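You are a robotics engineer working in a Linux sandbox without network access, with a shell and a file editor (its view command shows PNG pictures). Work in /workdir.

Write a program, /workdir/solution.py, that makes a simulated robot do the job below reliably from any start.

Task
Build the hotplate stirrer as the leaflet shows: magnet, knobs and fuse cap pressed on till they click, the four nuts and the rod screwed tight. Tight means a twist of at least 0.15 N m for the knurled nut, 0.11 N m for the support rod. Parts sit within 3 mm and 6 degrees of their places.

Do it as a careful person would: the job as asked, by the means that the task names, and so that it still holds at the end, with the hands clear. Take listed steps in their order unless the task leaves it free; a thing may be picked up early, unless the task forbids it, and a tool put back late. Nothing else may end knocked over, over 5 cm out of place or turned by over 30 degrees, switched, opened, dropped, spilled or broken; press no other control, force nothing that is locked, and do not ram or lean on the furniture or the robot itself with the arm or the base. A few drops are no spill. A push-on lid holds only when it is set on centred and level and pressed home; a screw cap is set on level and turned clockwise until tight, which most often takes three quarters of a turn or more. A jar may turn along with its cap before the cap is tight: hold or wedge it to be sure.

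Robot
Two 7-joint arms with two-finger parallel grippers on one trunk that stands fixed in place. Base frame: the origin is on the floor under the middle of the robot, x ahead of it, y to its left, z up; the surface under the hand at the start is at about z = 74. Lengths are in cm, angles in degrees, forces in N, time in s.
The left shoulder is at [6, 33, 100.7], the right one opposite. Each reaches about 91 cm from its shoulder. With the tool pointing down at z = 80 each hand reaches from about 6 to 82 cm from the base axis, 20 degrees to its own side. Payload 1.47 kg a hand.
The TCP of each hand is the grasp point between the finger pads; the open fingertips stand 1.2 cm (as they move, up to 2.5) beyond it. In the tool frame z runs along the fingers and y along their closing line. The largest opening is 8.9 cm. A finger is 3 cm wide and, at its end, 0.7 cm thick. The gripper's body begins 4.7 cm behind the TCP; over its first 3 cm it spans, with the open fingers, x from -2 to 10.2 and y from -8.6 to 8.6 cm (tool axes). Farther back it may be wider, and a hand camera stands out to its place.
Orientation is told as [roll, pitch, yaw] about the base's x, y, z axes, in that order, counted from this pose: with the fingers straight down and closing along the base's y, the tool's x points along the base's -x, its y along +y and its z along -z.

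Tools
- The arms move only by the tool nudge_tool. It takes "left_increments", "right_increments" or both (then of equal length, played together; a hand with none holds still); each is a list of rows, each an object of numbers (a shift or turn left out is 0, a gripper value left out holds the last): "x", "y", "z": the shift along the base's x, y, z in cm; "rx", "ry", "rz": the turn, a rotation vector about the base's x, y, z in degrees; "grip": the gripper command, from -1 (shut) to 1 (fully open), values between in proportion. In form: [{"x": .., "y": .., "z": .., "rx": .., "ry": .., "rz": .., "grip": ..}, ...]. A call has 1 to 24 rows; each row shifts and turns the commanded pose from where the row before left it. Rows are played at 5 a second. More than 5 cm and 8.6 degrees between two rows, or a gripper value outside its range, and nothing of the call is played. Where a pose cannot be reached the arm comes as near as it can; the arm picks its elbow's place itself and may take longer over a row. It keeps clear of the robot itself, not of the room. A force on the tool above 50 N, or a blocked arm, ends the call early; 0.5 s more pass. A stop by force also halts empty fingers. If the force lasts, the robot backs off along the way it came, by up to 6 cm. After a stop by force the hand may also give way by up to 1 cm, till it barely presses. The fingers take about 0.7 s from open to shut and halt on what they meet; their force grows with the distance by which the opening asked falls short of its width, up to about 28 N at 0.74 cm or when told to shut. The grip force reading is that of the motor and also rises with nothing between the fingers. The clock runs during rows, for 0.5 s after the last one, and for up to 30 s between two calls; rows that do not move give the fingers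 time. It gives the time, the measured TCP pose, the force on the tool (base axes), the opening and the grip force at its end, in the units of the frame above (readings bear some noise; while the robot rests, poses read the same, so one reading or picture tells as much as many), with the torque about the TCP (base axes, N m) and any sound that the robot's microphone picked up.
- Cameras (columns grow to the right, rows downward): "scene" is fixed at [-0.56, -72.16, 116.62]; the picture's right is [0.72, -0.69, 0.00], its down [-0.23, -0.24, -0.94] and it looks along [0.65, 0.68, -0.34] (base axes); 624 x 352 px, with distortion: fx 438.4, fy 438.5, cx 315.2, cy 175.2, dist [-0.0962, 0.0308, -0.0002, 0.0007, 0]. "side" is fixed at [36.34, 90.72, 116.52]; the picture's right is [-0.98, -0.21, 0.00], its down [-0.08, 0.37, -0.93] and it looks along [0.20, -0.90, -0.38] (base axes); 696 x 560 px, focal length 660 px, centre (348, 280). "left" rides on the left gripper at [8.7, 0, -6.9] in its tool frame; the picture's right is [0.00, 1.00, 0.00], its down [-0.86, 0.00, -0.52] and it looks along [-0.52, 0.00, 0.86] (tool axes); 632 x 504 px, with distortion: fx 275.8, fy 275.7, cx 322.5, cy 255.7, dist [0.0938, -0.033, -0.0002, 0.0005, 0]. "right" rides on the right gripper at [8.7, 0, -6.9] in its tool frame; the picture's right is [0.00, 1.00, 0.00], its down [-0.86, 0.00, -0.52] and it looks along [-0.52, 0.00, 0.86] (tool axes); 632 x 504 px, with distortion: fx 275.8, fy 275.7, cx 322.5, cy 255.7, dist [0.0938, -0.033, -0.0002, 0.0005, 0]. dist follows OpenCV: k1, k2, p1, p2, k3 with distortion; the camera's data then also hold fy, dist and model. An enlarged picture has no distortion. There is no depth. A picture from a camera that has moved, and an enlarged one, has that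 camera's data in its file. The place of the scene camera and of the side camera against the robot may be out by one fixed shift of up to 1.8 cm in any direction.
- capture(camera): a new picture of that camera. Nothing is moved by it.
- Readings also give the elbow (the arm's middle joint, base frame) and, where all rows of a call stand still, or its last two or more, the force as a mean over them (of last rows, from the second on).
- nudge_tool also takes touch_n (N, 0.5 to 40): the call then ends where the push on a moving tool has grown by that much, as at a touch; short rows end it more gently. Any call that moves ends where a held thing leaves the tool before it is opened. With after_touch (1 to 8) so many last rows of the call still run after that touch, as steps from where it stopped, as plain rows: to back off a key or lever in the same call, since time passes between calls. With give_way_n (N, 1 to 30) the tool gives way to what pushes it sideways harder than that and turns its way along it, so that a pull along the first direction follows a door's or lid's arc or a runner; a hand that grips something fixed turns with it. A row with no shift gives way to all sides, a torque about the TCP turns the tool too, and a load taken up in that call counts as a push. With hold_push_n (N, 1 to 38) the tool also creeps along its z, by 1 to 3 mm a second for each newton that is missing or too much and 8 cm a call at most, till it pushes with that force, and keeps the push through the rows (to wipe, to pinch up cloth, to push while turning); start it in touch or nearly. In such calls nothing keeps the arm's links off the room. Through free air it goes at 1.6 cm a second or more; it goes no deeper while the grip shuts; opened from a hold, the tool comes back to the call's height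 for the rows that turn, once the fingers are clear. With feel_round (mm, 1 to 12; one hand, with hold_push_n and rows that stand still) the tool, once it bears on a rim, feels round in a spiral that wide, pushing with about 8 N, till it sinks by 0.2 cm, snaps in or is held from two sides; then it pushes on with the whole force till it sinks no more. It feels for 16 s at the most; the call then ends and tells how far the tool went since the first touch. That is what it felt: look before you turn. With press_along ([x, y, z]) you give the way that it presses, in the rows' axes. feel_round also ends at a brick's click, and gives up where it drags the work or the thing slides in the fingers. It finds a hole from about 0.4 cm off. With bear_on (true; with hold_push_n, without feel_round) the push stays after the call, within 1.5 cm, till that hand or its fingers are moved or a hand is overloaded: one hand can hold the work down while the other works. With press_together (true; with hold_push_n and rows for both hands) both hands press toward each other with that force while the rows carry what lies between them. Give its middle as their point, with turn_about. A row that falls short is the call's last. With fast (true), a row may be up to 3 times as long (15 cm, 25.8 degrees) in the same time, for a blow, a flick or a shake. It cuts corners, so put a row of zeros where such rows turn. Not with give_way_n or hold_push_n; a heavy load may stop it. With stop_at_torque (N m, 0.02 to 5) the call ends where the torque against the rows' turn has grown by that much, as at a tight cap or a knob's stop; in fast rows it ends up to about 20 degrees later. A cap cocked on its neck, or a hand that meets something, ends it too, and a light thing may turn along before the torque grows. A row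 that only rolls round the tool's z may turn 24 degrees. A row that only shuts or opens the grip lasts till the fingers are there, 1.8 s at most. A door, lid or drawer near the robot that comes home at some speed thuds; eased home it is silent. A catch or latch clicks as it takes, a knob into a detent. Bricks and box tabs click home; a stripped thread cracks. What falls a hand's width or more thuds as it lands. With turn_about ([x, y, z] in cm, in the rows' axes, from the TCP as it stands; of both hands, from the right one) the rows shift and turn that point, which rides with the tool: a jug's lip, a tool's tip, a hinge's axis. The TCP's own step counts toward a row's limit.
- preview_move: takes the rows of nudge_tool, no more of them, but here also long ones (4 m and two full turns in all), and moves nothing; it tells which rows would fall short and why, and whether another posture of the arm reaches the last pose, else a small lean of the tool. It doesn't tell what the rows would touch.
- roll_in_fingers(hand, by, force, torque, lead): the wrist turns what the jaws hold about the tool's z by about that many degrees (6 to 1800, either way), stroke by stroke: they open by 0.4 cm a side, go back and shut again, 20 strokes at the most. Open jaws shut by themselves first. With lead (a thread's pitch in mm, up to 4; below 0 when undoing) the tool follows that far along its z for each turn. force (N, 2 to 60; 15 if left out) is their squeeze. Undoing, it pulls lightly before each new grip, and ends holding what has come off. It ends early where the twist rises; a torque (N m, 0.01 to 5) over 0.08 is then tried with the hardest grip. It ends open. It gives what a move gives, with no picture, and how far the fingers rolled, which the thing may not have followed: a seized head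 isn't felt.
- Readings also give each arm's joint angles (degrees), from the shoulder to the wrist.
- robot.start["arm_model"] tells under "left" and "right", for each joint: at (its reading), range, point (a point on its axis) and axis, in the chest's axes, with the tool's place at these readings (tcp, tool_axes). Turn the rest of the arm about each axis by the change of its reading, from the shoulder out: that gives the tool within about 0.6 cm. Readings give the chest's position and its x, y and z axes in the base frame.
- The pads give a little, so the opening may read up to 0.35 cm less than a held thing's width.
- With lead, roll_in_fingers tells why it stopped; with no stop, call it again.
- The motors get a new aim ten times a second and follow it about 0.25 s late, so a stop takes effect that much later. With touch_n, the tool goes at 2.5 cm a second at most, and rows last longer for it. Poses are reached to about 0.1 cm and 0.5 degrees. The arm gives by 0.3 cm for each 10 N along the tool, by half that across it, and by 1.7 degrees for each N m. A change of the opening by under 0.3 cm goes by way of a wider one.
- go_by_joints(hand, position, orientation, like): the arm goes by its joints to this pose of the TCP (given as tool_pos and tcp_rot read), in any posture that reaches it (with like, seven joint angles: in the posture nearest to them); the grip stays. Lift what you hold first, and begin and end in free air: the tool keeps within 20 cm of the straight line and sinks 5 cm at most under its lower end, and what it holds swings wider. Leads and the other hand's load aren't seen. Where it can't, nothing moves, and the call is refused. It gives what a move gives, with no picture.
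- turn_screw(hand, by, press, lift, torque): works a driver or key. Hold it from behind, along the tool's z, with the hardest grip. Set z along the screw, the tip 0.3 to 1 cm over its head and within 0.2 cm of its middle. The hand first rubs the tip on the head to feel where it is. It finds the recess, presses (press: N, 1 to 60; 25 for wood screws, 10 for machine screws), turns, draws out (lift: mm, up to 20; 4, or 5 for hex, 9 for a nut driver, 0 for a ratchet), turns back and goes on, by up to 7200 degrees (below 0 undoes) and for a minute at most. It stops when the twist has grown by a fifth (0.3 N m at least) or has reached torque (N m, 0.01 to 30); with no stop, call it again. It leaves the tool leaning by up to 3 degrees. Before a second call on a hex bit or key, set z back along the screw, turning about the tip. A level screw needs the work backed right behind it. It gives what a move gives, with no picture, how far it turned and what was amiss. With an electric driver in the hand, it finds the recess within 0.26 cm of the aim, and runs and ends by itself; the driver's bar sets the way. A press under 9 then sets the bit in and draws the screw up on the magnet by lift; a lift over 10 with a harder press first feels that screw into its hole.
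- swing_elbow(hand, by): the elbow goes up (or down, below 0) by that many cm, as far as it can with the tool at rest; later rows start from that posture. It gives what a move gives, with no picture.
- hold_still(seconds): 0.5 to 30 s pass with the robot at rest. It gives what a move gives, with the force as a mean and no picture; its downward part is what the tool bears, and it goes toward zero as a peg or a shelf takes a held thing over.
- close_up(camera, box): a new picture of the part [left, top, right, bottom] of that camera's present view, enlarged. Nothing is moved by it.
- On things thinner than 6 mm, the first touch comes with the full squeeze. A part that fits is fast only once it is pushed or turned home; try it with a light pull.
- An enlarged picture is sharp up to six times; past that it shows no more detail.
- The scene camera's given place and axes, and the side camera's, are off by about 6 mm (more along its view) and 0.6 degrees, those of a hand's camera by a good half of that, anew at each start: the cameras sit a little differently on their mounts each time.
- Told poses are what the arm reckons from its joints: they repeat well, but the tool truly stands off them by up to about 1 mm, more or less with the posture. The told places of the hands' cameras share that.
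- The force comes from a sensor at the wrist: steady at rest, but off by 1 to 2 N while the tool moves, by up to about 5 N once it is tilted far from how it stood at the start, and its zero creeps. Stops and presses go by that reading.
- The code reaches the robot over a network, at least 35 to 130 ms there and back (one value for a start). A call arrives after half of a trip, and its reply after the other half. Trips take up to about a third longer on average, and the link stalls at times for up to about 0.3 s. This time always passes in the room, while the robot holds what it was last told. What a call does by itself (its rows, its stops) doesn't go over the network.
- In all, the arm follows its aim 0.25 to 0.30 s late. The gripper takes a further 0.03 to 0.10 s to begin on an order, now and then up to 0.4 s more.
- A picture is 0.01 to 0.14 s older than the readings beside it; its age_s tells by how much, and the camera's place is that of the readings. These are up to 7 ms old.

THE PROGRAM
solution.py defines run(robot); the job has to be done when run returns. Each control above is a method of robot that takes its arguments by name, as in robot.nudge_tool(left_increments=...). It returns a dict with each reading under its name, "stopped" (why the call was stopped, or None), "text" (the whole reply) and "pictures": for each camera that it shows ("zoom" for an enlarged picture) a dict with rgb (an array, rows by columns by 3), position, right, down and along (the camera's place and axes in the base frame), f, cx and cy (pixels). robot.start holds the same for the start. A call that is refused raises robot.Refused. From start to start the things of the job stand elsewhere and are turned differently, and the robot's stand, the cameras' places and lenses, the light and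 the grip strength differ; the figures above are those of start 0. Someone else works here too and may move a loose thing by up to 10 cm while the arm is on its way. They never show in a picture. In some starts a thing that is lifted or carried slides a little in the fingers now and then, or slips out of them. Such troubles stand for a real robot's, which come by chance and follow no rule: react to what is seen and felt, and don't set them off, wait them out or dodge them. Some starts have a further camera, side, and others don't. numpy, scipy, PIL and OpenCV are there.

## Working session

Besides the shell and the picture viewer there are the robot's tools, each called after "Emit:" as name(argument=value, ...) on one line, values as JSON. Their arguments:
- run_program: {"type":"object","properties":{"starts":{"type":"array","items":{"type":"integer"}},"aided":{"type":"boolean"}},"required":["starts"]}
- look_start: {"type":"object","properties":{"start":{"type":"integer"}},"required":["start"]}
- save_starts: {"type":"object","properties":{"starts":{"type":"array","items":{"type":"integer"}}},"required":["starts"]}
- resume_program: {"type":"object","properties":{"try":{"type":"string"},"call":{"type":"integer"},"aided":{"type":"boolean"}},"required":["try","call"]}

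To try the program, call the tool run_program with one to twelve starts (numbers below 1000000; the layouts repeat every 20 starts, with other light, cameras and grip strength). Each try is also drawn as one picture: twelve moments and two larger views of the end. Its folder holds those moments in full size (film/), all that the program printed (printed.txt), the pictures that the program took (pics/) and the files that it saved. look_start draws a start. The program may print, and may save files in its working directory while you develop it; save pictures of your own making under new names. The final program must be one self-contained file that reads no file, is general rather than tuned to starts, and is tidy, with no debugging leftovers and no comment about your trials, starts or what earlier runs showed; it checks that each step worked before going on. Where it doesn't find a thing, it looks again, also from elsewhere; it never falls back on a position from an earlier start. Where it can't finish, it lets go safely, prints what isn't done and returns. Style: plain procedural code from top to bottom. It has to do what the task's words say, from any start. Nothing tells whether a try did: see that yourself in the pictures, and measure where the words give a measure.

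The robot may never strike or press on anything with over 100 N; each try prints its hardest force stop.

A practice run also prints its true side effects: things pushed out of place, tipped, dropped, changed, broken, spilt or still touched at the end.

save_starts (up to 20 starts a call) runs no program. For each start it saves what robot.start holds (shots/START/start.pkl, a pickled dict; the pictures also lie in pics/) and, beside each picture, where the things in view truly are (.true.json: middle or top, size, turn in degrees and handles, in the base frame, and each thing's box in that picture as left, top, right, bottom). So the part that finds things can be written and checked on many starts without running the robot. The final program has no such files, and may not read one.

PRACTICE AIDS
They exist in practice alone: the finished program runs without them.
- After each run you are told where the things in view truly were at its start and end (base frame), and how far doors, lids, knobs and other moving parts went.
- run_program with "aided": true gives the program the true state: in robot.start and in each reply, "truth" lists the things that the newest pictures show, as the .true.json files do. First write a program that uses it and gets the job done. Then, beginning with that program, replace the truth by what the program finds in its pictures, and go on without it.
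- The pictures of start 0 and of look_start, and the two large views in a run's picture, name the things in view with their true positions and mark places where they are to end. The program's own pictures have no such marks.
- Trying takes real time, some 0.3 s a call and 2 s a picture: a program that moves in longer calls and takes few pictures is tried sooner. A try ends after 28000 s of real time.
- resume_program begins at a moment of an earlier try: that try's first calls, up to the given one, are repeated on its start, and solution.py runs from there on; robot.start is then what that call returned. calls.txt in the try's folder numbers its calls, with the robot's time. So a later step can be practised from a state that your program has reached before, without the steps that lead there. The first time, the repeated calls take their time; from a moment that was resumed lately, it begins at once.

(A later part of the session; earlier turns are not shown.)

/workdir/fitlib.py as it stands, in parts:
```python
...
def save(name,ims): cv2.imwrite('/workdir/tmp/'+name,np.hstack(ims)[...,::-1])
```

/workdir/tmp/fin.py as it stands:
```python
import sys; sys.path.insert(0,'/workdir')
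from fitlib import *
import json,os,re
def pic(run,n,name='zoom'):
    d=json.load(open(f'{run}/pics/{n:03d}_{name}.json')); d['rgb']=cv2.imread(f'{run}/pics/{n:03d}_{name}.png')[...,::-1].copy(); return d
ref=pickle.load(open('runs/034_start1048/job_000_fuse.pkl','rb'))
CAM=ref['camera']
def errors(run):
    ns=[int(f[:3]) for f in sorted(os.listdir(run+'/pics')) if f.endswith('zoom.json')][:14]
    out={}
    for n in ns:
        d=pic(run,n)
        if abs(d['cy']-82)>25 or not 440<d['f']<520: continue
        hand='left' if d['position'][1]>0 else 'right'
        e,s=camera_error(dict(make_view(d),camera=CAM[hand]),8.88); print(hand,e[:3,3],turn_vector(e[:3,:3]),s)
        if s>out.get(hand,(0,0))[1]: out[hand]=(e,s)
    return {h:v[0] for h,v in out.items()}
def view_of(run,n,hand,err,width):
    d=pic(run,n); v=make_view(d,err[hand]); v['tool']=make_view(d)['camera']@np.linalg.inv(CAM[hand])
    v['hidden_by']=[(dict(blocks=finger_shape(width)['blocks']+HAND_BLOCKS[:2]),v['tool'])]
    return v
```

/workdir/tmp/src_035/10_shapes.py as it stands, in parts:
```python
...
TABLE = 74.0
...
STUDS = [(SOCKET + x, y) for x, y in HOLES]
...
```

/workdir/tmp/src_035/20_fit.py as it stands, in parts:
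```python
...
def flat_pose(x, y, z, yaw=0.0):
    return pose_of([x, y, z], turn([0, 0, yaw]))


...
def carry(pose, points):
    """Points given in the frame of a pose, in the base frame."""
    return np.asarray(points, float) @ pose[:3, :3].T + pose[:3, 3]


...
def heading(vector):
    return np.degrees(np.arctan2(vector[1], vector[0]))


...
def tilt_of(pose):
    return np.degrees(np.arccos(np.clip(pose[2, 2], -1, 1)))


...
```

```bash
cd /workdir; cat src/50_move.py; cat src/10_shapes.py
```

```text
# ---------------------------------------------------------------- moving and looking

def note(job, reply):
    """Keeps the readings of a reply, and whether the last click heard was one that holds."""
    job['read'].update({name: value for name, value in reply.items() if name.startswith(('left_', 'right_'))})
    for sound in re.findall(r'snap|pop', ' '.join(line for line in reply['text'].split('\n') if line.startswith('heard'))):
        job['clicked'] = sound == 'snap'
    return reply


def tool_of(job, hand):
    axes = Rotation.from_euler('xyz', job['read'][hand + '_tcp_rot'], degrees=True).as_matrix() @ DOWN
    return pose_of(job['read'][hand + '_tool_pos'], axes)


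def width_of(job, hand):
    return float(np.clip(job['read'][hand + '_width'], 0, 8.88))


def grip_row(width):
    return {'grip': float(np.clip(width / 4.44 - 1, -1, 1))}


def held_by(job, hand):
    return job['held'] if job['held'] and job['held']['hand'] == hand else None


def let_fall(job, thing):
    """Notes that a thing has fallen, and lies somewhere round the place below."""
    points = surface(SHAPES[thing['kind']], 1.0, 0)
    while room_at(all_but(job, thing), carry(thing['pose'], points[:, :3]), points[:, 3]).min() > 0.3:
        thing['pose'] = shifted(thing['pose'], [0, 0, -0.25])
    thing['fallen'] = True


def play(job, hand, rows, **options):
    """Plays any number of rows. Tells whether they were stopped, and raises where a carried thing is lost."""
    held = held_by(job, hand)
    for done in range(0, len(rows), 24):
        reply = note(job, job['robot'].nudge_tool(**{hand + '_increments': rows[done:done + 24]}, **options))
        if held:
            held['thing']['pose'] = tool_of(job, hand) @ held['pose']
            if width_of(job, hand) < held['width'] - 0.3 or 'left the tool' in (reply['stopped'] or ''):
                job['held'] = None
                let_fall(job, held['thing'])
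                raise RuntimeError(f"the {held['thing']['kind']} has left the fingers")
        if reply['stopped']:
            return True
    return False


def rows_along(poses):
    steps = [np.r_[b[:3, 3] - a[:3, 3], turn_vector(b[:3, :3] @ a[:3, :3].T)] for a, b in zip(poses, poses[1:])]
    return [dict(zip(('x', 'y', 'z', 'rx', 'ry', 'rz'), map(float, step))) for step in steps]


def between(start, goal, step, angle=8.0, roll=None):
    """The poses on the straight way to a goal. The tool rolls about its z by the amount nearest to the given one."""
    swing = np.cross(start[:3, 2], goal[:3, 2])
    swing = swing / (np.linalg.norm(swing) + 1e-9) * np.degrees(np.arccos(np.clip(start[:3, 2] @ goal[:3, 2], -1, 1)))
    least = heading((turn(swing) @ start[:3, :3]).T @ goal[:3, 0])
    roll = least if roll is None else roll + wrapped(least - roll)
    shift = goal[:3, 3] - start[:3, 3]
    count = int(max(1, np.ceil(np.linalg.norm(shift) / step), np.ceil(np.hypot(roll, np.linalg.norm(swing)) / angle)))
    return [pose_of(start[:3, 3] + share * shift, turn(share * swing) @ start[:3, :3] @ turn([0, 0, share * roll]))
            for share in np.arange(1, count + 1) / count]


def move_to(job, hand, goal, step=2.0, angle=6.0, **options):
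    start = tool_of(job, hand)
    return play(job, hand, rows_along([start] + between(start, goal, step, angle)), **options)


def shift_by(job, hand, shift, step=2.0, **options):
    count = int(np.clip(np.ceil(np.linalg.norm(shift) / step), 1, 24))
    return play(job, hand, [dict(zip('xyz', map(float, np.array(shift) / count)))] * count, **options)


def settle(job, hand, goal, point=(0, 0, 0)):
    """Brings the tool to a pose, and a point of its frame above all, as nearly as the arm can."""
    for _ in range(3):
        tool = tool_of(job, hand)
        if np.linalg.norm(carry(tool, point) - carry(goal, point)) < 0.06 and off_by(tool, goal) < 0.13:
            break
        move_to(job, hand, goal)


def within_reach(job, hand, tool):
    """A pose, drawn in toward the shoulder as far as the arm's length asks."""
    for _ in range(3):
        inward = (job['shoulder'][hand] - wrist_of(job, hand, tool)) * [1, 1, 0]
        lack = np.linalg.norm(job['shoulder'][hand] - wrist_of(job, hand, tool)) - ARM_LENGTH + 0.8
        tool = shifted(tool, max(lack, 0) * inward / np.linalg.norm(inward))
    return tool


def off_by(pose, goal):
    """How far a pose is off its goal; a degree counts as 2 mm."""
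    return np.linalg.norm(pose[:3, 3] - goal[:3, 3]) + 0.2 * np.linalg.norm(turn_vector(pose[:3, :3] @ goal[:3, :3].T))


def wound_now(job, hand):
    """The hand's present winding. It lies beyond 0 or 360 where the elbow is swung to make up for it."""
    last_joint = job['read'][hand + '_joint angles'][6] + 180
    return last_joint + wrapped(winding(job, hand, tool_of(job, hand)) - last_joint)


def route(job, hand, goal, width, roll):
    """The legs of a free way to a pose: straight, or else up and across, and then down, at the lowest clear height."""
    start, held = tool_of(job, hand), held_by(job, hand)
    points = np.vstack([hand_points(opening) for opening in {width_of(job, hand), width}])
    if held:
        # A load sags and sways in the fingers, and the more so the farther it stands out from them.
        load = carry(held['pose'], surface(SHAPES[held['thing']['kind']], 1.0, 0)[:, :3])
        points = np.vstack([points, np.column_stack([load, 0.2 + 0.2 * np.maximum(0, gap(load.T, (0, 0)) - 3)])])
    things = all_but(job, held and held['thing']) + [dict(kind='hand', pose=tool_of(job, OTHER[hand]))]
    # A light touch tips the rod in its stand, so it counts as taller than it is.
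    things += [dict(rod, pose=shifted(rod['pose'], [0, 0, 1.5])) for rod in things if rod['kind'] == 'rod']
    # A wide swing of the tool may throw the arm off its way, so that is done well over the things.
    lowest = 93 if start[:3, 2] @ goal[:3, 2] < 0.85 else 0
    for height in [lowest] + list(np.arange(max(start[2, 3], goal[2, 3], lowest), 116, 2.5)):
        up, over = [shifted(end, [0, 0, max(0, height - end[2, 3])]) for end in (start, goal)]
        across = [within_reach(job, hand, pose) for pose in between(up, over, 3.0, 7.5, roll)]
        if all(arm_room(job, hand, pose, points, things).min() > 1.0 for pose in across[:None if height else -1]):
            break
    rise = [within_reach(job, hand, pose) for pose in between(start, up, 3.0)] if up[2, 3] > start[2, 3] else []
    if over[2, 3] <= goal[2, 3]:
        return [rise + rise[-1:] + across + [goal]]
    return [rise + rise[-1:] + across, [within_reach(job, hand, pose) for pose in between(over, goal, 2.5)] + [goal]]


def follow(job, hand, poses, width=None):
    """Moves through some poses. Tells whether the tool got to the last one."""
    rows = rows_along([tool_of(job, hand)] + poses)
    if width is not None:
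        rows[min(2, len(rows) - 1)].update(grip_row(width))
    if play(job, hand, rows):
        raise RuntimeError(f'the {hand} arm met something')
    return off_by(tool_of(job, hand), poses[-1]) < 1.0


def cramped(job, hand):
    """Whether the shoulder has turned over, or the elbow has sunk to one side."""
    joints, tool = job['read'][hand + '_joint angles'], tool_of(job, hand)
    inward = -SIDE[hand] * heading(tool[:3, 3] - job['shoulder'][hand])
    return abs(joints[0] - inward) > 80 or (abs(joints[4]) > 80 and tilt_of(tool) > 150)


def rest_pose(job, hand, outward=25.0, wound=100.0, height=104.0):
    place = job['shoulder'][hand] * [1, 1, 0] + 56 * direction(SIDE[hand] * outward) + [0, 0, height]
    return pointing_down(job, hand, place, wound)


def ease(job, hand, goal):
    """Rises over all things, and swings the arm into its plain posture, elbow on top, on the way to a goal."""
    held, tool = held_by(job, hand), tool_of(job, hand)
    tops = [carry(thing['pose'], [0, 0, BOUNDS[thing['kind']][5]])[2] for thing in all_but(job, held and held['thing'])
            if thing['kind'] in COUNTS]
    height = max([96] + tops) + 8 if not held else max(104, max(tops) + 6 + np.linalg.norm(held['pose'][:3, 3]))
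    if tool[2, 3] < height - 1:
        raised = shifted(tool, [0, 0, height - tool[2, 3]])
        follow(job, hand, [within_reach(job, hand, pose) for pose in between(tool, raised, 3.0)])
    outward, wound = SIDE[hand] * heading(goal[:3, 3] - job['shoulder'][hand]), np.clip(winding(job, hand, goal), 15, 345)
    poses = [rest_pose(job, hand, angle, wound, height) for angle in (outward, outward / 2 + 12, 25)]
    for pose in [pose for pose in poses[:2] if gap(pose[:3, 3], tool_of(job, OTHER[hand])[:3, 3]) > 35] + poses[2:]:
        orientation = Rotation.from_matrix(pose[:3, :3] @ DOWN).as_euler('xyz', degrees=True).tolist()
        like = np.array([-SIDE[hand] * heading(pose[:3, 3] - job['shoulder'][hand]), 20, 0, 85, 0, 75, wound - 180]).tolist()
        with suppress(job['robot'].Refused):
            note(job, job['robot'].go_by_joints(hand=hand, position=pose[:3, 3].tolist(), orientation=orientation, like=like))
            return
    with suppress(job['robot'].Refused):
        note(job, job['robot'].swing_elbow(hand=hand, by=20))


def travel(job, hand, goal, width=None):
    """Goes to a pose through free air, and sets the opening on the way."""
    for again in (False, True):
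        if again or cramped(job, hand):
            ease(job, hand, goal)
        roll = SIDE[hand] * (wound_now(job, hand) - winding(job, hand, goal))
        legs = route(job, hand, goal, width or width_of(job, hand), roll)
        if all(follow(job, hand, leg, width) and (again or not cramped(job, hand)) for leg in legs):
            return
    raise RuntimeError(f'the {hand} arm did not get to {goal[:3, 3].round()}')


def park(job, hand):
    goal = rest_pose(job, hand, wound=np.clip(wound_now(job, hand), 30, 330))
    if gap(tool_of(job, hand)[:3, 3], goal[:3, 3]) > 3:
        travel(job, hand, goal)


def take_turn(job, hand):
    """Gets the other hand out of this one's way."""
    job['hand'] = OTHER[hand]
    park(job, OTHER[hand])
    job['hand'] = hand


def look(job, hand, middle=None, radius=None, subject=None):
    """A view from a hand's camera: all of it, or enlarged round a point. It knows what may hide the subject."""
    lens = job['lens'][hand]
    size = np.array(lens['rgb'].shape[1::-1], float)
    centre, half = size / 2, size / 2
    if middle is not None:
        seen = local(tool_of(job, hand) @ job['camera'][hand] @ job['camera_error'][hand], middle)
        flat = seen[:2] / max(seen[2], 1.0)
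        half = half * np.clip(2 * lens['f'] * radius / max(seen[2], 1.0) / size[1], 1 / 6, 1)
        pixel = lens['f'] * flat * (1 + lens['dist'][0] * min(flat @ flat, 1)) + [lens['cx'], lens['cy']]
        centre = np.clip(pixel, half, size - half)
    box = np.clip(np.r_[centre - half, centre + half].round(), 0, np.r_[size, size])
    picture = note(job, job['robot'].close_up(camera=hand, box=[int(edge) for edge in box]))['pictures']['zoom']
    view = make_view(picture, job['camera_error'][hand])
    view['tool'] = make_view(picture)['camera'] @ np.linalg.inv(job['camera'][hand])
    own = dict(blocks=finger_shape(width_of(job, hand))['blocks'] + HAND_BLOCKS[:2])
    near = [thing for thing in all_but(job, subject) if middle is None or gap(thing['pose'][:3, 3], middle) < radius + 16]
    view['hidden_by'] = [(own, view['tool'])] + [(SHAPES[thing['kind']], thing['pose']) for thing in near
                                                 if not thing['kind'].endswith('mat')]
    return view


def viewpoints(job, hand, thing, distance):
    """Two free tool poses from which the hand's camera sees a thing well, and from different sides."""
    middle = middle_of(thing['kind'], thing['pose'])
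    bounds = BOUNDS[thing['kind']]
    marks = carry(thing['pose'], [[0.7 * x, 0.7 * y, 0.3 + 0.6 * z] for x, y, z in product(*bounds.reshape(3, 2))])
    others = [other for other in all_but(job, thing)
              if gap(other['pose'][:3, 3], middle) < 22 and other['pose'][2, 3] < middle[2] + 9]
    options, variant = [], job['setbacks'] + job['surveys'] - 1
    for lean, back, wound in product((0, 25, 50), (0, 7, 14), range(20 + 10 * (variant % 3), 341, 30)):
        tool = pointing_down(job, hand, middle, wound, lean) @ pose_of([0, 0, -distance - back])
        if spare_reach(job, hand, tool) > 2:
            eye = (tool @ job['camera'][hand])[:3, 3]
            hidden = np.any([behind(SHAPES[other['kind']], other['pose'], marks, eye, 0.1) for other in others] or [[False]], 0)
            options.append((lean / 30 + back / 7 + 4 * hidden.mean(), wound, eye, tool))
    points, chosen = hand_points(width_of(job, hand)), []
    last_wound, last_eye = wound_now(job, hand), np.zeros(3)
    for _ in range(2):
        for _, wound, eye, tool in sorted(options, key=lambda option: option[0] + abs(option[1] - last_wound) / 200):
            if np.linalg.norm(eye - last_eye) > 7 and arm_room(job, hand, tool, points, job['things']).min() > 1.2:
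                chosen.append(tool)
                last_wound, last_eye = wound, eye
                break
    return chosen

# ---------------------------------------------------------------- shapes
# A shape stands on its origin, with z up. Its edges are rings (x, y, radius, z), frames (x0, x1, y0, y1, z, corner),
# lines (two ends) and the sides of its posts. Its solids are posts (x, y, radius, z0, z1) and blocks (x0 ... z1).
# step is the spacing of the points along its edges, rough how far the real edges may stray from them.
# The x of the housing, the board and the panel points to the stirrer's rear.

TABLE = 74.0
MAT = 0.6
SOCKET = 2.11
HOLES = [(5.0, 5.0), (5.0, -5.0), (-5.0, 5.0), (-5.0, -5.0)]
STUDS = [(SOCKET + x, y) for x, y in HOLES]
# The gripper's body, the box on its back and its camera, in the tool frame.
HAND_BLOCKS = [(-2, 2.2, -4.6, 4.6, -7.7, -4.7), (-3, 3, -4.6, 4.6, -14, -7.7), (-5, -3, -2.5, 2.5, -11.5, -7.3),
               (3, 6, -2, 2, -10.5, -7.5), (6, 10.2, -2.3, 2.3, -10, -5.9)]
SHAPES = {
    'hand': dict(blocks=HAND_BLOCKS + [(-1.6, 1.6, -3.8, 3.8, -3, 2.6), (-1.3, 1.3, -5.5, 5.5, -6.5, -2.4)],
                 posts=[(0, 0, 5.2, -30, -14)]),
    'housing': dict(
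        step=0.5, rough=0.04,
        frames=[(-12.86, 12.86, -7.76, 7.76, 5.75, 1.4), (-4.93, 9.49, -7.32, 7.32, 5.75, 0.9),
                (-12.33, -5.48, -7.32, 7.32, 5.75, 0.9)],
        rings=[(SOCKET, 0, 2.58, 2.29), (SOCKET, 0, 2.28, 2.29), (11.31, 5, 1.19, 7.1), (11.31, 5, 0.41, 7.1)]
        + [(x, y, 0.24, 9.32) for x, y in STUDS],
        posts=[(x, y, 0.3, 5.8, 9.3) for x, y in STUDS] + [(x, y, 0.88, 1.5, 5.8) for x, y in STUDS]
        + [(11.31, 5, 1.19, 5.8, 7.1), (11.31, -5, 1.07, 5.8, 7.3), (11.31, -5, 0.6, 7.3, 8.0)],
        blocks=[(-12.4, 12.4, 7.32, 7.76, 0, 5.72), (-12.4, 12.4, -7.76, -7.32, 0, 5.72),
                (-12.86, -12.33, -7.3, 7.3, 0, 5.72), (9.49, 12.86, -7.3, 7.3, 0, 5.72),
                (-5.48, -4.93, -7.3, 7.3, 0, 5.72), (-12.4, 12.4, -7.3, 7.3, 0, 1.4)]),
    'spacer': dict(
        step=0.12, rough=0.025, posts=[(0, 0, 0.8, 0, 2.0)],
        rings=[(0, 0, 0.8, 0.08), (0, 0, 0.78, 1.96), (0, 0, 0.35, 0.07), (0, 0, 0.35, 1.93)]),
    'nut': dict(
        step=0.12, rough=0.05, posts=[(0, 0, 1.08, 0, 1.0)],
        rings=[(0, 0, 1.03, 0.04), (0, 0, 1.03, 0.96), (0, 0, 0.33, 0.02), (0, 0, 0.33, 0.98)]),
    'red knob': dict(step=0.12, rough=0.07, posts=[(0, 0, 1.47, 0, 1.78)], rings=[(0, 0, 1.43, 0), (0, 0, 1.46, 1.75)]),
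    'cap': dict(step=0.1, rough=0.06, posts=[(0, 0, 1.03, 0, 2.0)], rings=[(0, 0, 1.0, 0), (0, 0, 1.02, 1.97)]),
    'magnet': dict(
        step=0.2, rough=0.03, posts=[(0, 0, 2.39, 0, 1.0)],
        rings=[(0, 0, 2.39, 0), (0, 0, 2.39, 1.0), (0, 0, 1.08, 1.0), (0, 0, 0.42, 1.0)]),
    'motor': dict(
        step=0.2, rough=0.03, posts=[(0, 0, 2.19, 0, 2.85), (0, 0, 0.25, 3.1, 4.1)],
        rings=[(0, 0, 2.19, z) for z in (0.2, 0.79, 2.18, 2.82)] + [(0, 0, 1.99, 3.03), (0, 0, 0.61, 3.11)]),
    'fuse': dict(step=0.06, rough=0.02, posts=[(0, 0, 0.31, 1.2, 3.15)], rings=[(0, 0, 0.24, 3.2), (0, 0, 0.31, 2.54)]),
    'rod': dict(
        step=0.3, rough=0.03, posts=[(0, 0, 0.5, 2.9, 21.1), (0, 0, 1.1, 1.3, 2.85)],
        rings=[(0, 0, 0.41, 21.2), (0, 0, 1.06, 2.9), (0, 0, 1.1, 1.3)]),
    'board': dict(
        step=0.3, rough=0.035,
        frames=[(-2.8, 2.8, -6.5, 6.5, 0.16, 0.4), (-0.885, 0.885, -1.78, 1.78, 1.98, 0.1), (1.55, 2.4, 2.2, 3.4, 1.0, 0.05)]
        + [(-1.29, 0.09, y - 0.69, y + 0.69, 1.15, 0.1) for y in (-4.62, 4.62)],
        rings=[(1.8, -5.57, 0.25, 0.16), (1.8, 5.57, 0.25, 0.16)],
        posts=[(-0.6, -4.62, 0.29, 1.15, 3.77), (-0.6, 4.62, 0.29, 1.15, 3.77)],
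        blocks=[(-2.8, 2.8, -6.5, 6.5, 0, 0.16), (-0.885, 0.885, -1.78, 1.78, 0.1, 1.98), (1.55, 2.4, 2.2, 3.4, 0.1, 1.0),
                (-1.29, 0.09, -5.31, -3.93, 0.1, 1.15), (-1.29, 0.09, 3.93, 5.31, 0.1, 1.15)]),
    'panel': dict(
        step=0.3, rough=0.035, frames=[(-3.8, 3.8, -7.59, 7.59, 0.33, 0.9), (-1.4, 1.13, -2.09, 2.09, 1.25, 0.2)],
        rings=[(-0.68, y, radius, 0.33) for y in (-4.6, 4.6) for radius in (1.76, 2.24)],
        blocks=[(-3.8, 3.8, -7.59, 7.59, 0, 0.33), (-1.3, 1.1, -2.09, 2.09, 0.3, 1.25)]),
    'shield': dict(
        step=0.4, rough=0.04, frames=[(-6.6, 6.6, -6.6, 6.6, 0.94, 0.3), (-6.6, 6.6, -6.6, 6.6, 0, 0.3)],
        rings=[(x, y, 0.36, 0.13) for x, y in HOLES],
        blocks=[(-6.6, 6.6, -6.6, 6.6, 0, 0.13), (-6.6, -6.45, -6.6, 6.6, 0, 0.94), (6.45, 6.6, -6.6, 6.6, 0, 0.94),
                (-6.6, 6.6, -6.6, -6.45, 0, 0.94), (-6.6, 6.6, 6.45, 6.6, 0, 0.94)]),
    'heater': dict(
        step=0.4, rough=0.04, frames=[(-6.3, 6.3, -6.3, 6.3, 0.34, 0.7)],
        rings=[(x, y, 0.366, 0.34) for x, y in HOLES] + [(0, 0, 0.99, 1.5), (0, 0, 4.19, 0.87), (0, 0, 2.56, 0.93)],
        posts=[(0, 0, 0.99, 0.34, 1.5)], blocks=[(-6.3, 6.3, -6.3, 6.3, 0, 0.34)]),
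    'top': dict(
        step=0.4, rough=0.05, frames=[(-6.79, 6.79, -6.79, 6.79, 2.3, 1.0), (-6.8, 6.8, -6.8, 6.8, 0, 1.0)],
        blocks=[(-6.8, 6.8, -6.8, 6.8, 0, 2.3)]),
    'parts mat': dict(
        step=0.7, rough=0.08,
        frames=[(-16.5, 16.5, -16.5, 16.5, MAT, 1.2), (0.7, 3.7, -12.1, -3.1, 1.4, 0.1), (9.6, 13.6, -11.1, -4.1, 1.4, 0.1)],
        posts=[(-4.9, y, 0.25, MAT, 1.3) for y in (11.9, 5.9, -0.1, -6.1)],
        blocks=[(-16.5, 16.5, -16.5, 16.5, 0, MAT), (0.7, 3.7, -12.1, -3.1, 0, 1.4), (9.6, 13.6, -11.1, -4.1, 0, 1.4)]),
    'plates mat': dict(
        step=0.7, rough=0.08, frames=[(-16.5, 16.5, -16.5, 16.5, MAT, 1.2)],
        posts=[(-4, -4.5, 0.77, MAT, 1.76), (-5.8, -12.5, 1.28, MAT, 1.9)],
        blocks=[(-16.5, 16.5, -16.5, 16.5, 0, MAT),
                (-12, -5, 5, 12, 0, 2.2), (5, 12, 5, 12, 0, 2.2), (5, 12, -12, -5, 0, 4.1)]),
    'tray': dict(step=0.7, rough=0.1, frames=[(-21.3, 21.3, -7, 7, MAT, 1.2)], blocks=[(-21.3, 21.3, -7, 7, 0, 2.2)]),
    'leaflet': dict(
        step=0.7, rough=0.1, lines=[(0, -21, 0.3, 0, 21, 0.3), (0, -21, 0.3, 15.4, -21, 28), (0, 21, 0.3, 15.4, 21, 28)],
        blocks=[(1.3 * i, 19, -21, 21, 0, 2.4 * (i + 1)) for i in range(13)]),
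}
SHAPES['blue knob'] = SHAPES['red knob']


def blocks_of(shape):
    """The blocks of a shape, and a block round each of its posts."""
    return shape.get('blocks', []) + [(x - r, x + r, y - r, y + r, z0, z1) for x, y, r, z0, z1 in shape.get('posts', [])]


def bounds_of(shape):
    """The block that holds all the solids of a shape."""
    return np.where([1, 0, 1, 0, 1, 0], np.min(blocks_of(shape), 0), np.max(blocks_of(shape), 0))


BOUNDS = {kind: bounds_of(shape) for kind, shape in SHAPES.items()}
# The radius of the ball that holds each kind.
RADIUS = {kind: np.linalg.norm(bounds[1::2] * [1, 1, 0.5]) for kind, bounds in BOUNDS.items()}
```

```bash
cd /workdir; cat runs/035_start1075/printed.txt; sed -n 495,545p runs/035_start1075/calls.txt | cut -c1-220; ls runs/035_start1075/pics | tail -40
```

```text
setback: the fingers missed the spacer
setback: the panel has left the fingers
setback: the spacer is not in its seat
setback: the spacer cannot be taken where it is
Stopped: no housing was found. Not done: spacer, spacer, spacer, heater, nut, nut, nut, nut, top, rod
495 971.1 s nudge_tool
496 972.5 s nudge_tool
497 972.6 s close_up
498 974.6 s nudge_tool
499 974.7 s close_up
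500 982.1 s nudge_tool
501 982.2 s close_up
502 984.7 s nudge_tool
503 984.8 s close_up
504 986.4 s nudge_tool
505 986.5 s close_up
506 990.2 s nudge_tool
507 996.1 s nudge_tool
508 1000.3 s nudge_tool
509 1000.4 s close_up
510 1002.9 s nudge_tool
511 1005.9 s go_by_joints
512 1007.3 s nudge_tool
513 1007.4 s close_up
514 1009.0 s nudge_tool
515 1009.1 s close_up
516 1012.7 s nudge_tool
517 1014.9 s nudge_tool
518 1015.0 s close_up
519 1018.1 s nudge_tool
520 1018.2 s close_up
521 1021.9 s nudge_tool
522 1022.0 s close_up
523 1027.0 s nudge_tool
524 1027.0 s close_up
525 1031.9 s nudge_tool
526 1033.6 s nudge_tool
527 1033.7 s close_up
528 1036.9 s nudge_tool
529 1037.0 s close_up
530 1040.7 s nudge_tool
531 1040.8 s close_up
532 1045.7 s nudge_tool
533 1045.8 s close_up
534 1050.2 s nudge_tool
535 1055.8 s nudge_tool
536 1057.0 s nudge_tool
537 1057.1 s close_up
538 1059.8 s nudge_tool
539 1059.8 s close_up
540 1061.5 s nudge_tool
541 1061.5 s close_up
542 1065.1 s nudge_tool
543 1070.7 s nudge_tool
544 1072.1 s nudge_tool
545 1072.2 s close_up
573_zoom.json
573_zoom.png
575_zoom.json
575_zoom.png
578_zoom.json
578_zoom.png
580_zoom.json
580_zoom.png
582_zoom.json
582_zoom.png
584_zoom.json
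584_zoom.png
589_zoom.json
589_zoom.png
591_zoom.json
591_zoom.png
593_zoom.json
593_zoom.png
597_zoom.json
597_zoom.png
599_zoom.json
599_zoom.png
601_zoom.json
601_zoom.png
604_zoom.json
604_zoom.png
606_zoom.json
606_zoom.png
608_zoom.json
608_zoom.png
610_zoom.json
610_zoom.png
613_zoom.json
613_zoom.png
615_zoom.json
615_zoom.png
617_zoom.json
617_zoom.png
620_zoom.json
620_zoom.png
```

```bash
cd /workdir; sed -n 440,496p runs/035_start1075/calls.txt | cut -c1-100 | tr '\n' ';'; echo; ls runs/035_start1075/pics | grep json | tr '\n' ' ' | sed 's/_zoom.json//g' | cut -c400-1200; ls tmp/*.py | tail -20; cat src/20_fit.py | sed -n 1,296p
```

```text
440 818.3 s nudge_tool;441 819.2 s nudge_tool;442 820.4 s nudge_tool;443 822.0 s nudge_tool;444 823.4 s nudge_tool;445 827.1 s nudge_tool;446 828.4 s nudge_tool;447 830.0 s nudge_tool;448 831.5 s nudge_tool;449 831.6 s close_up;450 834.1 s nudge_tool;451 834.1 s close_up;452 840.6 s nudge_tool;453 842.6 s nudge_tool;454 845.2 s nudge_tool;455 846.5 s nudge_tool;456 848.1 s nudge_tool;457 853.1 s nudge_tool;458 854.5 s nudge_tool;459 854.6 s close_up;460 854.7 s close_up;461 856.1 s nudge_tool;462 857.1 s nudge_tool;463 858.0 s nudge_tool;464 859.0 s nudge_tool;465 859.8 s nudge_tool;466 860.6 s nudge_tool;467 861.5 s nudge_tool;468 863.1 s nudge_tool;469 886.5 s nudge_tool;470 888.0 s nudge_tool;471 889.6 s nudge_tool;472 889.6 s close_up;473 893.3 s nudge_tool;474 895.1 s nudge_tool;475 895.2 s close_up;476 897.9 s nudge_tool;477 898.0 s close_up;478 903.1 s nudge_tool;479 903.2 s close_up;480 904.6 s nudge_tool;481 904.7 s close_up;482 911.4 s nudge_tool;483 912.9 s nudge_tool;484 916.0 s nudge_tool;485 916.1 s close_up;486 917.8 s nudge_tool;487 917.8 s close_up;488 949.3 s nudge_tool;489 950.7 s nudge_tool;490 954.2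 s nudge_tool;491 954.3 s close_up;492 957.0 s nudge_tool;493 957.1 s close_up;494 966.5 s nudge_tool;495 971.1 s nudge_tool;496 972.5 s nudge_tool;
52 454 461 462 475 480 482 497 499 507 508 521 524 526 528 530 534 536 541 543 547 549 551 553 555 560 564 566 569 571 573 575 578 580 582 584 589 591 593 597 599 601 604 606 608 610 613 615 617 620 
tmp/t_surv.py
tmp/t_survey.py
tmp/t_top2.py
tmp/t_top_find.py
tmp/t_track.py
tmp/t_twist.py
tmp/t_way.py
tmp/t_way2.py
tmp/t_way3.py
tmp/t_wide.py
tmp/x.py
tmp/x1.py
tmp/x2.py
tmp/x3.py
tmp/x_drop.py
tmp/x_lid.py
tmp/x_nut.py
tmp/x_prof.py
tmp/x_rod.py
tmp/x_rod_short.py

# ---------------------------------------------------------------- poses

def turn(vector):
    """Rotation matrix of a rotation vector."""
    return Rotation.from_rotvec(np.array(vector, float), degrees=True).as_matrix()


def turn_vector(matrix):
    return Rotation.from_matrix(matrix).as_rotvec(degrees=True)


def pose_of(position, axes=np.eye(3)):
    pose = np.eye(4)
    pose[:3, :3], pose[:3, 3] = axes, position
    return pose


def flat_pose(x, y, z, yaw=0.0):
    return pose_of([x, y, z], turn([0, 0, yaw]))


def shifted(pose, shift):
    return pose_of(pose[:3, 3] + shift, pose[:3, :3])


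def carry(pose, points):
    """Points given in the frame of a pose, in the base frame."""
    return np.asarray(points, float) @ pose[:3, :3].T + pose[:3, 3]


def local(pose, points):
    """Points of the base frame, in the frame of a pose."""
    return (np.asarray(points, float) - pose[:3, 3]) @ pose[:3, :3]


def heading(vector):
    return np.degrees(np.arctan2(vector[1], vector[0]))


def direction(angle):
    return np.array([np.cos(np.radians(angle)), np.sin(np.radians(angle)), 0.0])


def tilt_of(pose):
    return np.degrees(np.arccos(np.clip(pose[2, 2], -1, 1)))


def wrapped(angle, period=360.0):
    return (angle + period / 2) % period - period / 2


def gap(a, b):
    """Distance of two points, seen from above."""
    return np.hypot(a[0] - b[0], a[1] - b[1])


def middle_of(kind, pose):
    return carry(pose, [0, 0, BOUNDS[kind][5] / 2])


def centred(kind, middle, axes):
    """The pose of a thing with these axes whose middle is at the given point."""
    return pose_of(middle - axes[:, 2] * BOUNDS[kind][5] / 2, axes)


def upright_along(axis):
    """Axes with z along the given one and y level."""
    return turn([0, 0, heading(axis)]) @ turn([0, np.degrees(np.arccos(np.clip(axis[2], -1, 1))), 0])


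# ---------------------------------------------------------------- fitting shapes to pictures

def make_view(picture, mount_error=np.eye(4)):
    """A picture with its camera's pose, corrected by how the camera really sits."""
    told = pose_of(picture['position'], np.column_stack([picture['right'], picture['down'], picture['along']]))
    told[:3, :3] = Rotation.from_matrix(told[:3, :3]).as_matrix()
    rgb = np.asarray(picture['rgb'], np.uint8)
    lab = cv2.cvtColor(rgb.astype(np.float32) / 255, cv2.COLOR_RGB2Lab) * np.float32([1, 1.3, 1.3])
    return dict(camera=told @ mount_error, f=picture['f'], centre=np.array([picture['cx'], picture['cy']]),
                rgb=rgb, lab=cv2.GaussianBlur(lab, (0, 0), 1.0), hidden_by=[])


def project(view, points):
    """Pixels of points, and the pixels that a cm spans there."""
    seen = local(view['camera'], points)
    scale = view['f'] / np.maximum(seen[..., 2], 1.0)
    return seen[..., :2] * scale[..., None] + view['centre'], scale


def on_level(view, pixels, z):
    """Where the rays through pixels meet the level z."""
    flat = (np.asarray(pixels, float) - view['centre']) / view['f']
    rays = np.concatenate([flat, np.ones_like(flat[..., :1])], -1) @ view['camera'][:3, :3].T
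    eye = view['camera'][:3, 3]
    return eye + rays * ((z - eye[2]) / np.minimum(rays[..., 2:], -1e-3))


def sample(image, pixels):
    """Image values at a two-dimensional array of pixels."""
    return cv2.remap(image, pixels.astype(np.float32), None, cv2.INTER_LINEAR, borderMode=cv2.BORDER_REPLICATE)


def in_picture(view, pixels, border=3):
    rows, columns = view['rgb'].shape[:2]
    return ((pixels > border) & (pixels < [columns - 1 - border, rows - 1 - border])).all(-1)


def behind(shape, pose, points, eye, margin):
    """Which points the solids of a shape, grown by a margin, hide from the eye."""
    start = local(pose, points)
    ray = local(pose, eye) - start + 1e-9
    length = np.linalg.norm(ray, axis=1)
    hidden = np.zeros(len(start), bool)
    for x0, x1, y0, y1, z0, z1 in shape.get('blocks', ()):
        a = (np.array([x0, y0, z0]) - margin - start) / ray
        b = (np.array([x1, y1, z1]) + margin - start) / ray
        enter = np.maximum(np.minimum(a, b).max(1), 0.3 / length)
        hidden |= enter < np.minimum(np.maximum(a, b).min(1), 1)
    for x, y, radius, z0, z1 in shape.get('posts', ()):
        off = start[:, :2] - [x, y]
        square = (ray[:, :2] ** 2).sum(1)
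        middle = -(off * ray[:, :2]).sum(1) / square
        half = np.sqrt(np.maximum(middle ** 2 - ((off ** 2).sum(1) - (radius + margin) ** 2) / square, 0))
        a, b = (z0 - margin - start[:, 2]) / ray[:, 2], (z1 + margin - start[:, 2]) / ray[:, 2]
        enter = np.maximum(np.maximum(middle - half, np.minimum(a, b)), 0.3 / length)
        hidden |= enter < np.minimum(np.minimum(middle + half, np.maximum(a, b)), 1)
    return hidden


def outline(shape, eye):
    """Points and tangents along all the edges of a shape, for an eye given in the shape's frame."""
    step = shape['step']
    lines = [(np.array(line[:3], float), np.array(line[3:], float)) for line in shape.get('lines', ())]
    points, tangents = [], []
    for x, y, radius, z in shape.get('rings', ()):
        angle = np.linspace(0, 2 * np.pi, max(16, int(6.3 * radius / step)), endpoint=False)
        points.append(np.column_stack([x + radius * np.cos(angle), y + radius * np.sin(angle), 0 * angle + z]))
        tangents.append(np.column_stack([-np.sin(angle), np.cos(angle), 0 * angle]))
    for x0, x1, y0, y1, z, corner in shape.get('frames', ()):
        lines += [(np.array([x0 + corner, y, z]), np.array([x1 - corner, y, z])) for y in (y0, y1)]
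        lines += [(np.array([x, y0 + corner, z]), np.array([x, y1 - corner, z])) for x in (x0, x1)]
    for x, y, radius, z0, z1 in shape.get('posts', ()):
        toward = eye[:2] - [x, y]
        spread = np.degrees(np.arccos(min(1.0, radius / (np.hypot(*toward) + 1e-6))))
        for side in (-1, 1):
            foot = np.array([x, y, 0]) + radius * direction(heading(toward) + side * spread)
            lines.append((foot + [0, 0, z0], foot + [0, 0, z1]))
    for a, b in lines:
        count = max(3, int(np.linalg.norm(b - a) / step))
        points.append(a + np.outer((np.arange(count) + 0.5) / count, b - a))
        tangents.append(np.tile((b - a) / np.linalg.norm(b - a), (count, 1)))
    return np.concatenate(points), np.concatenate(tangents)


def visible_edges(view, shape, pose):
    """The edge points of a shape that a view can show, in the base frame, with their normals in the picture."""
    eye = view['camera'][:3, 3]
    points, tangents = outline(shape, local(pose, eye))
    points, tangents = carry(pose, points), tangents @ pose[:3, :3].T
    pixels = project(view, points)[0]
    shown = in_picture(view, pixels) & ~behind(shape, pose, points, eye, -0.03)
    for other, other_pose in view['hidden_by']:
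        shown &= ~behind(other, other_pose, points, eye, 0.1)
    along = project(view, points + 0.01 * tangents)[0] - pixels
    normals = along[:, ::-1] * [1, -1] / (np.linalg.norm(along, axis=1, keepdims=True) + 1e-12)
    return points[shown], normals[shown], shown


def nearest_edges(view, points, normals, reach):
    """For each point, how far along its normal the likeliest edge lies (cm), and how clear that edge is (0 to 1)."""
    pixels, scale = project(view, points)
    half = int(np.clip(2 * reach * np.median(scale), 3, 60))
    steps = np.arange(-half - 1, half + 2)
    line = pixels[:, None] + steps[:, None] * normals[:, None]
    across = 1.5 * normals[:, None, ::-1] * [1, -1]
    profile = (sample(view['lab'], line - across) + sample(view['lab'], line) + sample(view['lab'], line + across)) / 3
    slope = np.linalg.norm(profile[:, 2:] - profile[:, :-2], axis=2) / 2
    before, here, after = slope[:, :-2], slope[:, 1:-1], slope[:, 2:]
    nearness = np.exp(-0.5 * (steps[2:-2] / np.maximum(reach * scale, 1.5)[:, None]) ** 2)
    merit = np.where((here >= before) & (here > after), here / (here + 1.5) * nearness, 0)
    pick = np.arange(len(points)), merit.argmax(1)
    bend = np.maximum(2 * here[pick] - before[pick] - after[pick], 1e-6)
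    offset = steps[2:-2][pick[1]] + np.clip((after[pick] - before[pick]) / (2 * bend), -0.5, 0.5)
    clear = np.clip((here[pick] - 0.25) / 0.6, 0, 1) * (merit[pick] > 0)
    return offset / scale, clear


def edge_pulls(view, shape, pose, reach):
    """The edge points that a view shows; along what, how far and how surely it pulls each; and which lie on an edge."""
    points, normals, _ = visible_edges(view, shape, pose)
    if len(points) < 6:
        return np.zeros((0, 3)), np.zeros((0, 3)), np.zeros(0), np.zeros(0), np.zeros(0)
    offset, clear = nearest_edges(view, points, normals, reach)
    seen = local(view['camera'], points)
    push = np.column_stack([normals, -(normals * seen[:, :2]).sum(1) / seen[:, 2]]) @ view['camera'][:3, :3].T
    grain = max(shape['rough'], 0.8 / np.median(project(view, points)[1]))
    weight = clear / (1 + (offset / max(reach, grain)) ** 2) ** 2 / (1.5 * grain) ** 2
    return points, push, offset, weight, clear * (np.abs(offset) < 1.3 * grain)


def fit(views, shape, guess, slack, reach=0.3, axes=np.eye(3)):
    """Moves a shape onto the edges in the views. Gives its pose, and the share of its edges that were found.

    slack tells how far the pose may be off the guess: three shifts and three turns, along the given axes.
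    """
    pose = guess.copy()
    frame = np.kron(np.eye(2), axes.T)
    stiffness = frame.T @ np.diag(1 / np.r_[slack[:3], np.radians(slack[3:])] ** 2) @ frame
    for width in np.r_[np.geomspace(reach, shape['rough'], 7), [shape['rough']] * 2]:
        strain = np.r_[pose[:3, 3] - guess[:3, 3], np.radians(turn_vector(pose[:3, :3] @ guess[:3, :3].T))]
        pulls = [edge_pulls(view, shape, pose, width) for view in views]
        points, push, offset, weight, found = map(np.concatenate, zip(*pulls))
        rows = np.column_stack([push, np.cross(points - pose[:3, 3], push)])
        step = np.linalg.solve(stiffness + rows.T @ (rows * weight[:, None]), rows.T @ (weight * offset) - stiffness @ strain)
        pose = pose_of(pose[:3, 3] + step[:3], turn(np.degrees(step[3:])) @ pose[:3, :3])
    return pose, (np.mean(found) if len(found) >= 15 else 0.0)


def best_fit(views, shape, guesses, slack, reach):
    return max((fit(views, shape, guess, slack, reach) for guess in guesses), key=lambda result: result[1])


def fit_with_camera(views, shape, pose, certainty):
    """Fits a level shape of known height together with the camera's seat on its hand, which the views then take on.

    certainty is the inverse of the seat's covariance in the tool frame. Gives the pose and the new certainty.
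    """
    strain = np.zeros(6)
    for width in np.geomspace(0.3, shape['rough'], 6):
        matrix, vector = np.eye(9), np.r_[-certainty @ strain, 0, 0, 0]
        matrix[:6, :6] = certainty
        for view in views:
            points, push, offset, weight, _ = edge_pulls(view, shape, pose, width)
            inner, against = local(view['tool'], points), -push @ view['tool'][:3, :3]
            rows = np.column_stack([against, np.cross(inner, against), push[:, :2], np.cross(points - pose[:3, 3], push)[:, 2]])
            weight = weight * 15 / max(len(points), 15)
            matrix, vector = matrix + rows.T @ (rows * weight[:, None]), vector + rows.T @ (weight * offset)
        step = np.linalg.solve(matrix, vector)
        strain += step[:6]
        pose = pose_of(pose[:3, 3] + [step[6], step[7], 0], turn([0, 0, np.degrees(step[8])]) @ pose[:3, :3])
        reseat = pose_of(step[:3], turn(np.degrees(step[3:6])))
        for view in views:
            view['camera'] = view['tool'] @ reseat @ np.linalg.solve(view['tool'], view['camera'])
    return pose, np.linalg.inv(np.linalg.inv(matrix)[:6, :6])


def edge_field(view, blur):
    """The direction of the edges at each pixel, as a doubled angle, smeared over some pixels."""
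    lab = cv2.GaussianBlur(view['lab'], (0, 0), max(0.5, blur / 3))
    dx, dy = cv2.Sobel(lab, -1, 1, 0, scale=0.125), cv2.Sobel(lab, -1, 0, 1, scale=0.125)
    xx, yy, xy = (dx * dx).sum(2), (dy * dy).sum(2), (dx * dy).sum(2)
    field = np.dstack([xx - yy, 2 * xy]) / (xx + yy + 0.5)[..., None]
    return cv2.GaussianBlur(field, (0, 0), blur)


def scan(view, shape, guesses, span, step):
    """Slides each guess over a level grid; gives the best place of each as (score, pose)."""
    scale = project(view, guesses[0][:3, 3])[1]
    field = edge_field(view, max(0.7, 0.5 * step * scale))
    ticks = np.arange(-span, span + step / 2, step)
    shifts = np.array([[x, y, 0] for x in ticks for y in ticks])
    results = []
    for guess in guesses:
        points, normals, _ = visible_edges(view, shape, guess)
        if len(points) < 10:
            results.append((0.0, guess))
            continue
        few = slice(None, None, 1 + len(points) // 200)
        points, normals = points[few], normals[few]
        pixels = project(view, points + shifts[:, None])[0]
        doubled = np.column_stack([normals[:, 0] ** 2 - normals[:, 1] ** 2, 2 * normals[:, 0] * normals[:, 1]])
        scores = ((sample(field, pixels) * doubled).sum(2) * in_picture(view, pixels)).mean(1)
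        results.append((scores.max(), shifted(guess, shifts[scores.argmax()])))
    return results


def best_of(results, count):
    """The poses of the best few (score, pose) pairs."""
    return [pose for _, pose in sorted(results, key=lambda result: -result[0])[:count]]


def scan_together(views, shape, guesses, span, step):
    """Scans every view, and sets each guess where the rays to its best places meet."""
    middle = np.array([0, 0, bounds_of(shape)[5] / 2])
    results = []
    for guess, found in zip(guesses, zip(*[scan(view, shape, guesses, span, step) for view in views])):
        matrix = np.diag([0, 0, 0.002])
        vector = matrix @ carry(guess, middle)
        for view, (_, pose) in zip(views, found):
            ray = carry(pose, middle) - view['camera'][:3, 3]
            across = np.eye(3) - np.outer(ray, ray) / (ray @ ray)
            matrix, vector = matrix + across, vector + across @ carry(pose, middle)
        shift = np.linalg.solve(matrix, vector) - carry(guess, middle)
        results.append((np.mean([score for score, _ in found]), shifted(guess, shift)))
    return results
```

```bash
cd /workdir; cat > tmp/t75.py <<'E'
exec(open('/workdir/tmp/fin.py').read())
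run='runs/035_start1075'; err=errors(run)
H=flat_pose(50.8,1.4,TABLE,-3)
print([carry(H,[x,y,5.95]).round(2) for x,y in STUDS])
def hand_of(n):
    d=pic(run,n); return d
for n in (461,462,475,497,499,507,508,521,524,526,528,530):
    for h in ('left','right'):
        v=view_of(run,n,h,err,1.6)
    print(n,v['tool'][:3,3].round(2),round(heading(v['tool'][:3,0])),round(tilt_of(v['tool'])), round(v['f']))
ims=[pic(run,n)['rgb'] for n in (462,507,508,521,528,530)]
save('v.png',ims)
E
python tmp/t75.py; cat fitlib.py | head -40
```

```text
left [ 0.  -0.1  0.1] [-0.01 -0.13 -0.29] 0.96913016
right [-0.32  0.17  0.  ] [0.02 0.18 0.13] 0.9782609
[array([58.16,  6.02, 79.95]), array([57.64, -3.97, 79.95]), array([48.18,  6.54, 79.95]), array([47.65, -3.44, 79.95])]
461 [58.08  6.08 88.13] 126 180 1065
462 [58.07  6.09 88.14] 126 180 290
475 [58.15  5.85 87.45] 126 180 1342
497 [ 47.42 -13.56  86.54] 95 180 1254
499 [ 47.42 -13.64  86.49] 155 180 1253
507 [56.89 -2.19 87.71] 111 145 1105
508 [56.88 -2.19 87.71] 111 145 290
521 [55.95 -0.2  86.26] 114 144 1368
524 [57.62 -4.17 91.99] 99 180 1250
526 [53.58 -6.32 90.91] 40 155 1253
528 [50.8   1.5  96.59] -13 180 371
530 [ 50.88   1.5  103.67] -13 180 458
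import pickle, numpy as np, cv2, glob
src=''.join(open(f).read() for f in sorted(glob.glob('/workdir/src/*.py')))
exec(src)
np.set_printoptions(precision=2,suppress=True,linewidth=200)
def load(path):
    d=pickle.load(open(path,'rb'))
    for v in d['views']:
        v['rgb']=cv2.imdecode(v['png'],1)
        lab=cv2.cvtColor(v['rgb'].astype(np.float32)/255,cv2.COLOR_RGB2Lab)*np.float32([1,1.3,1.3]); v['lab']=cv2.GaussianBlur(lab,(0,0),1.0)
    return d
def draw(view,shape,pose,size=None):
    im=(255*(view['rgb']/255.)**.7).astype(np.uint8)
    P,N,_=visible_edges(view,shape,pose)
    if len(P)>=3:
        off,cl=nearest_edges(view,P,N,shape['rough']); px,sc=project(view,P)
        for p,o,c,s in zip(px,off,cl,sc):
            cv2.circle(im,tuple(int(v) for v in np.round(p*8)),9,(0,255,0) if c>.5 and abs(o)<1.3*max(shape['rough'],.8/s) else (255,0,255),-1,cv2.LINE_AA,3)
    return im if size is None else cv2.resize(im,size,interpolation=cv2.INTER_AREA)
def save(name,ims): cv2.imwrite('/workdir/tmp/'+name,np.hstack(ims)[...,::-1])
```

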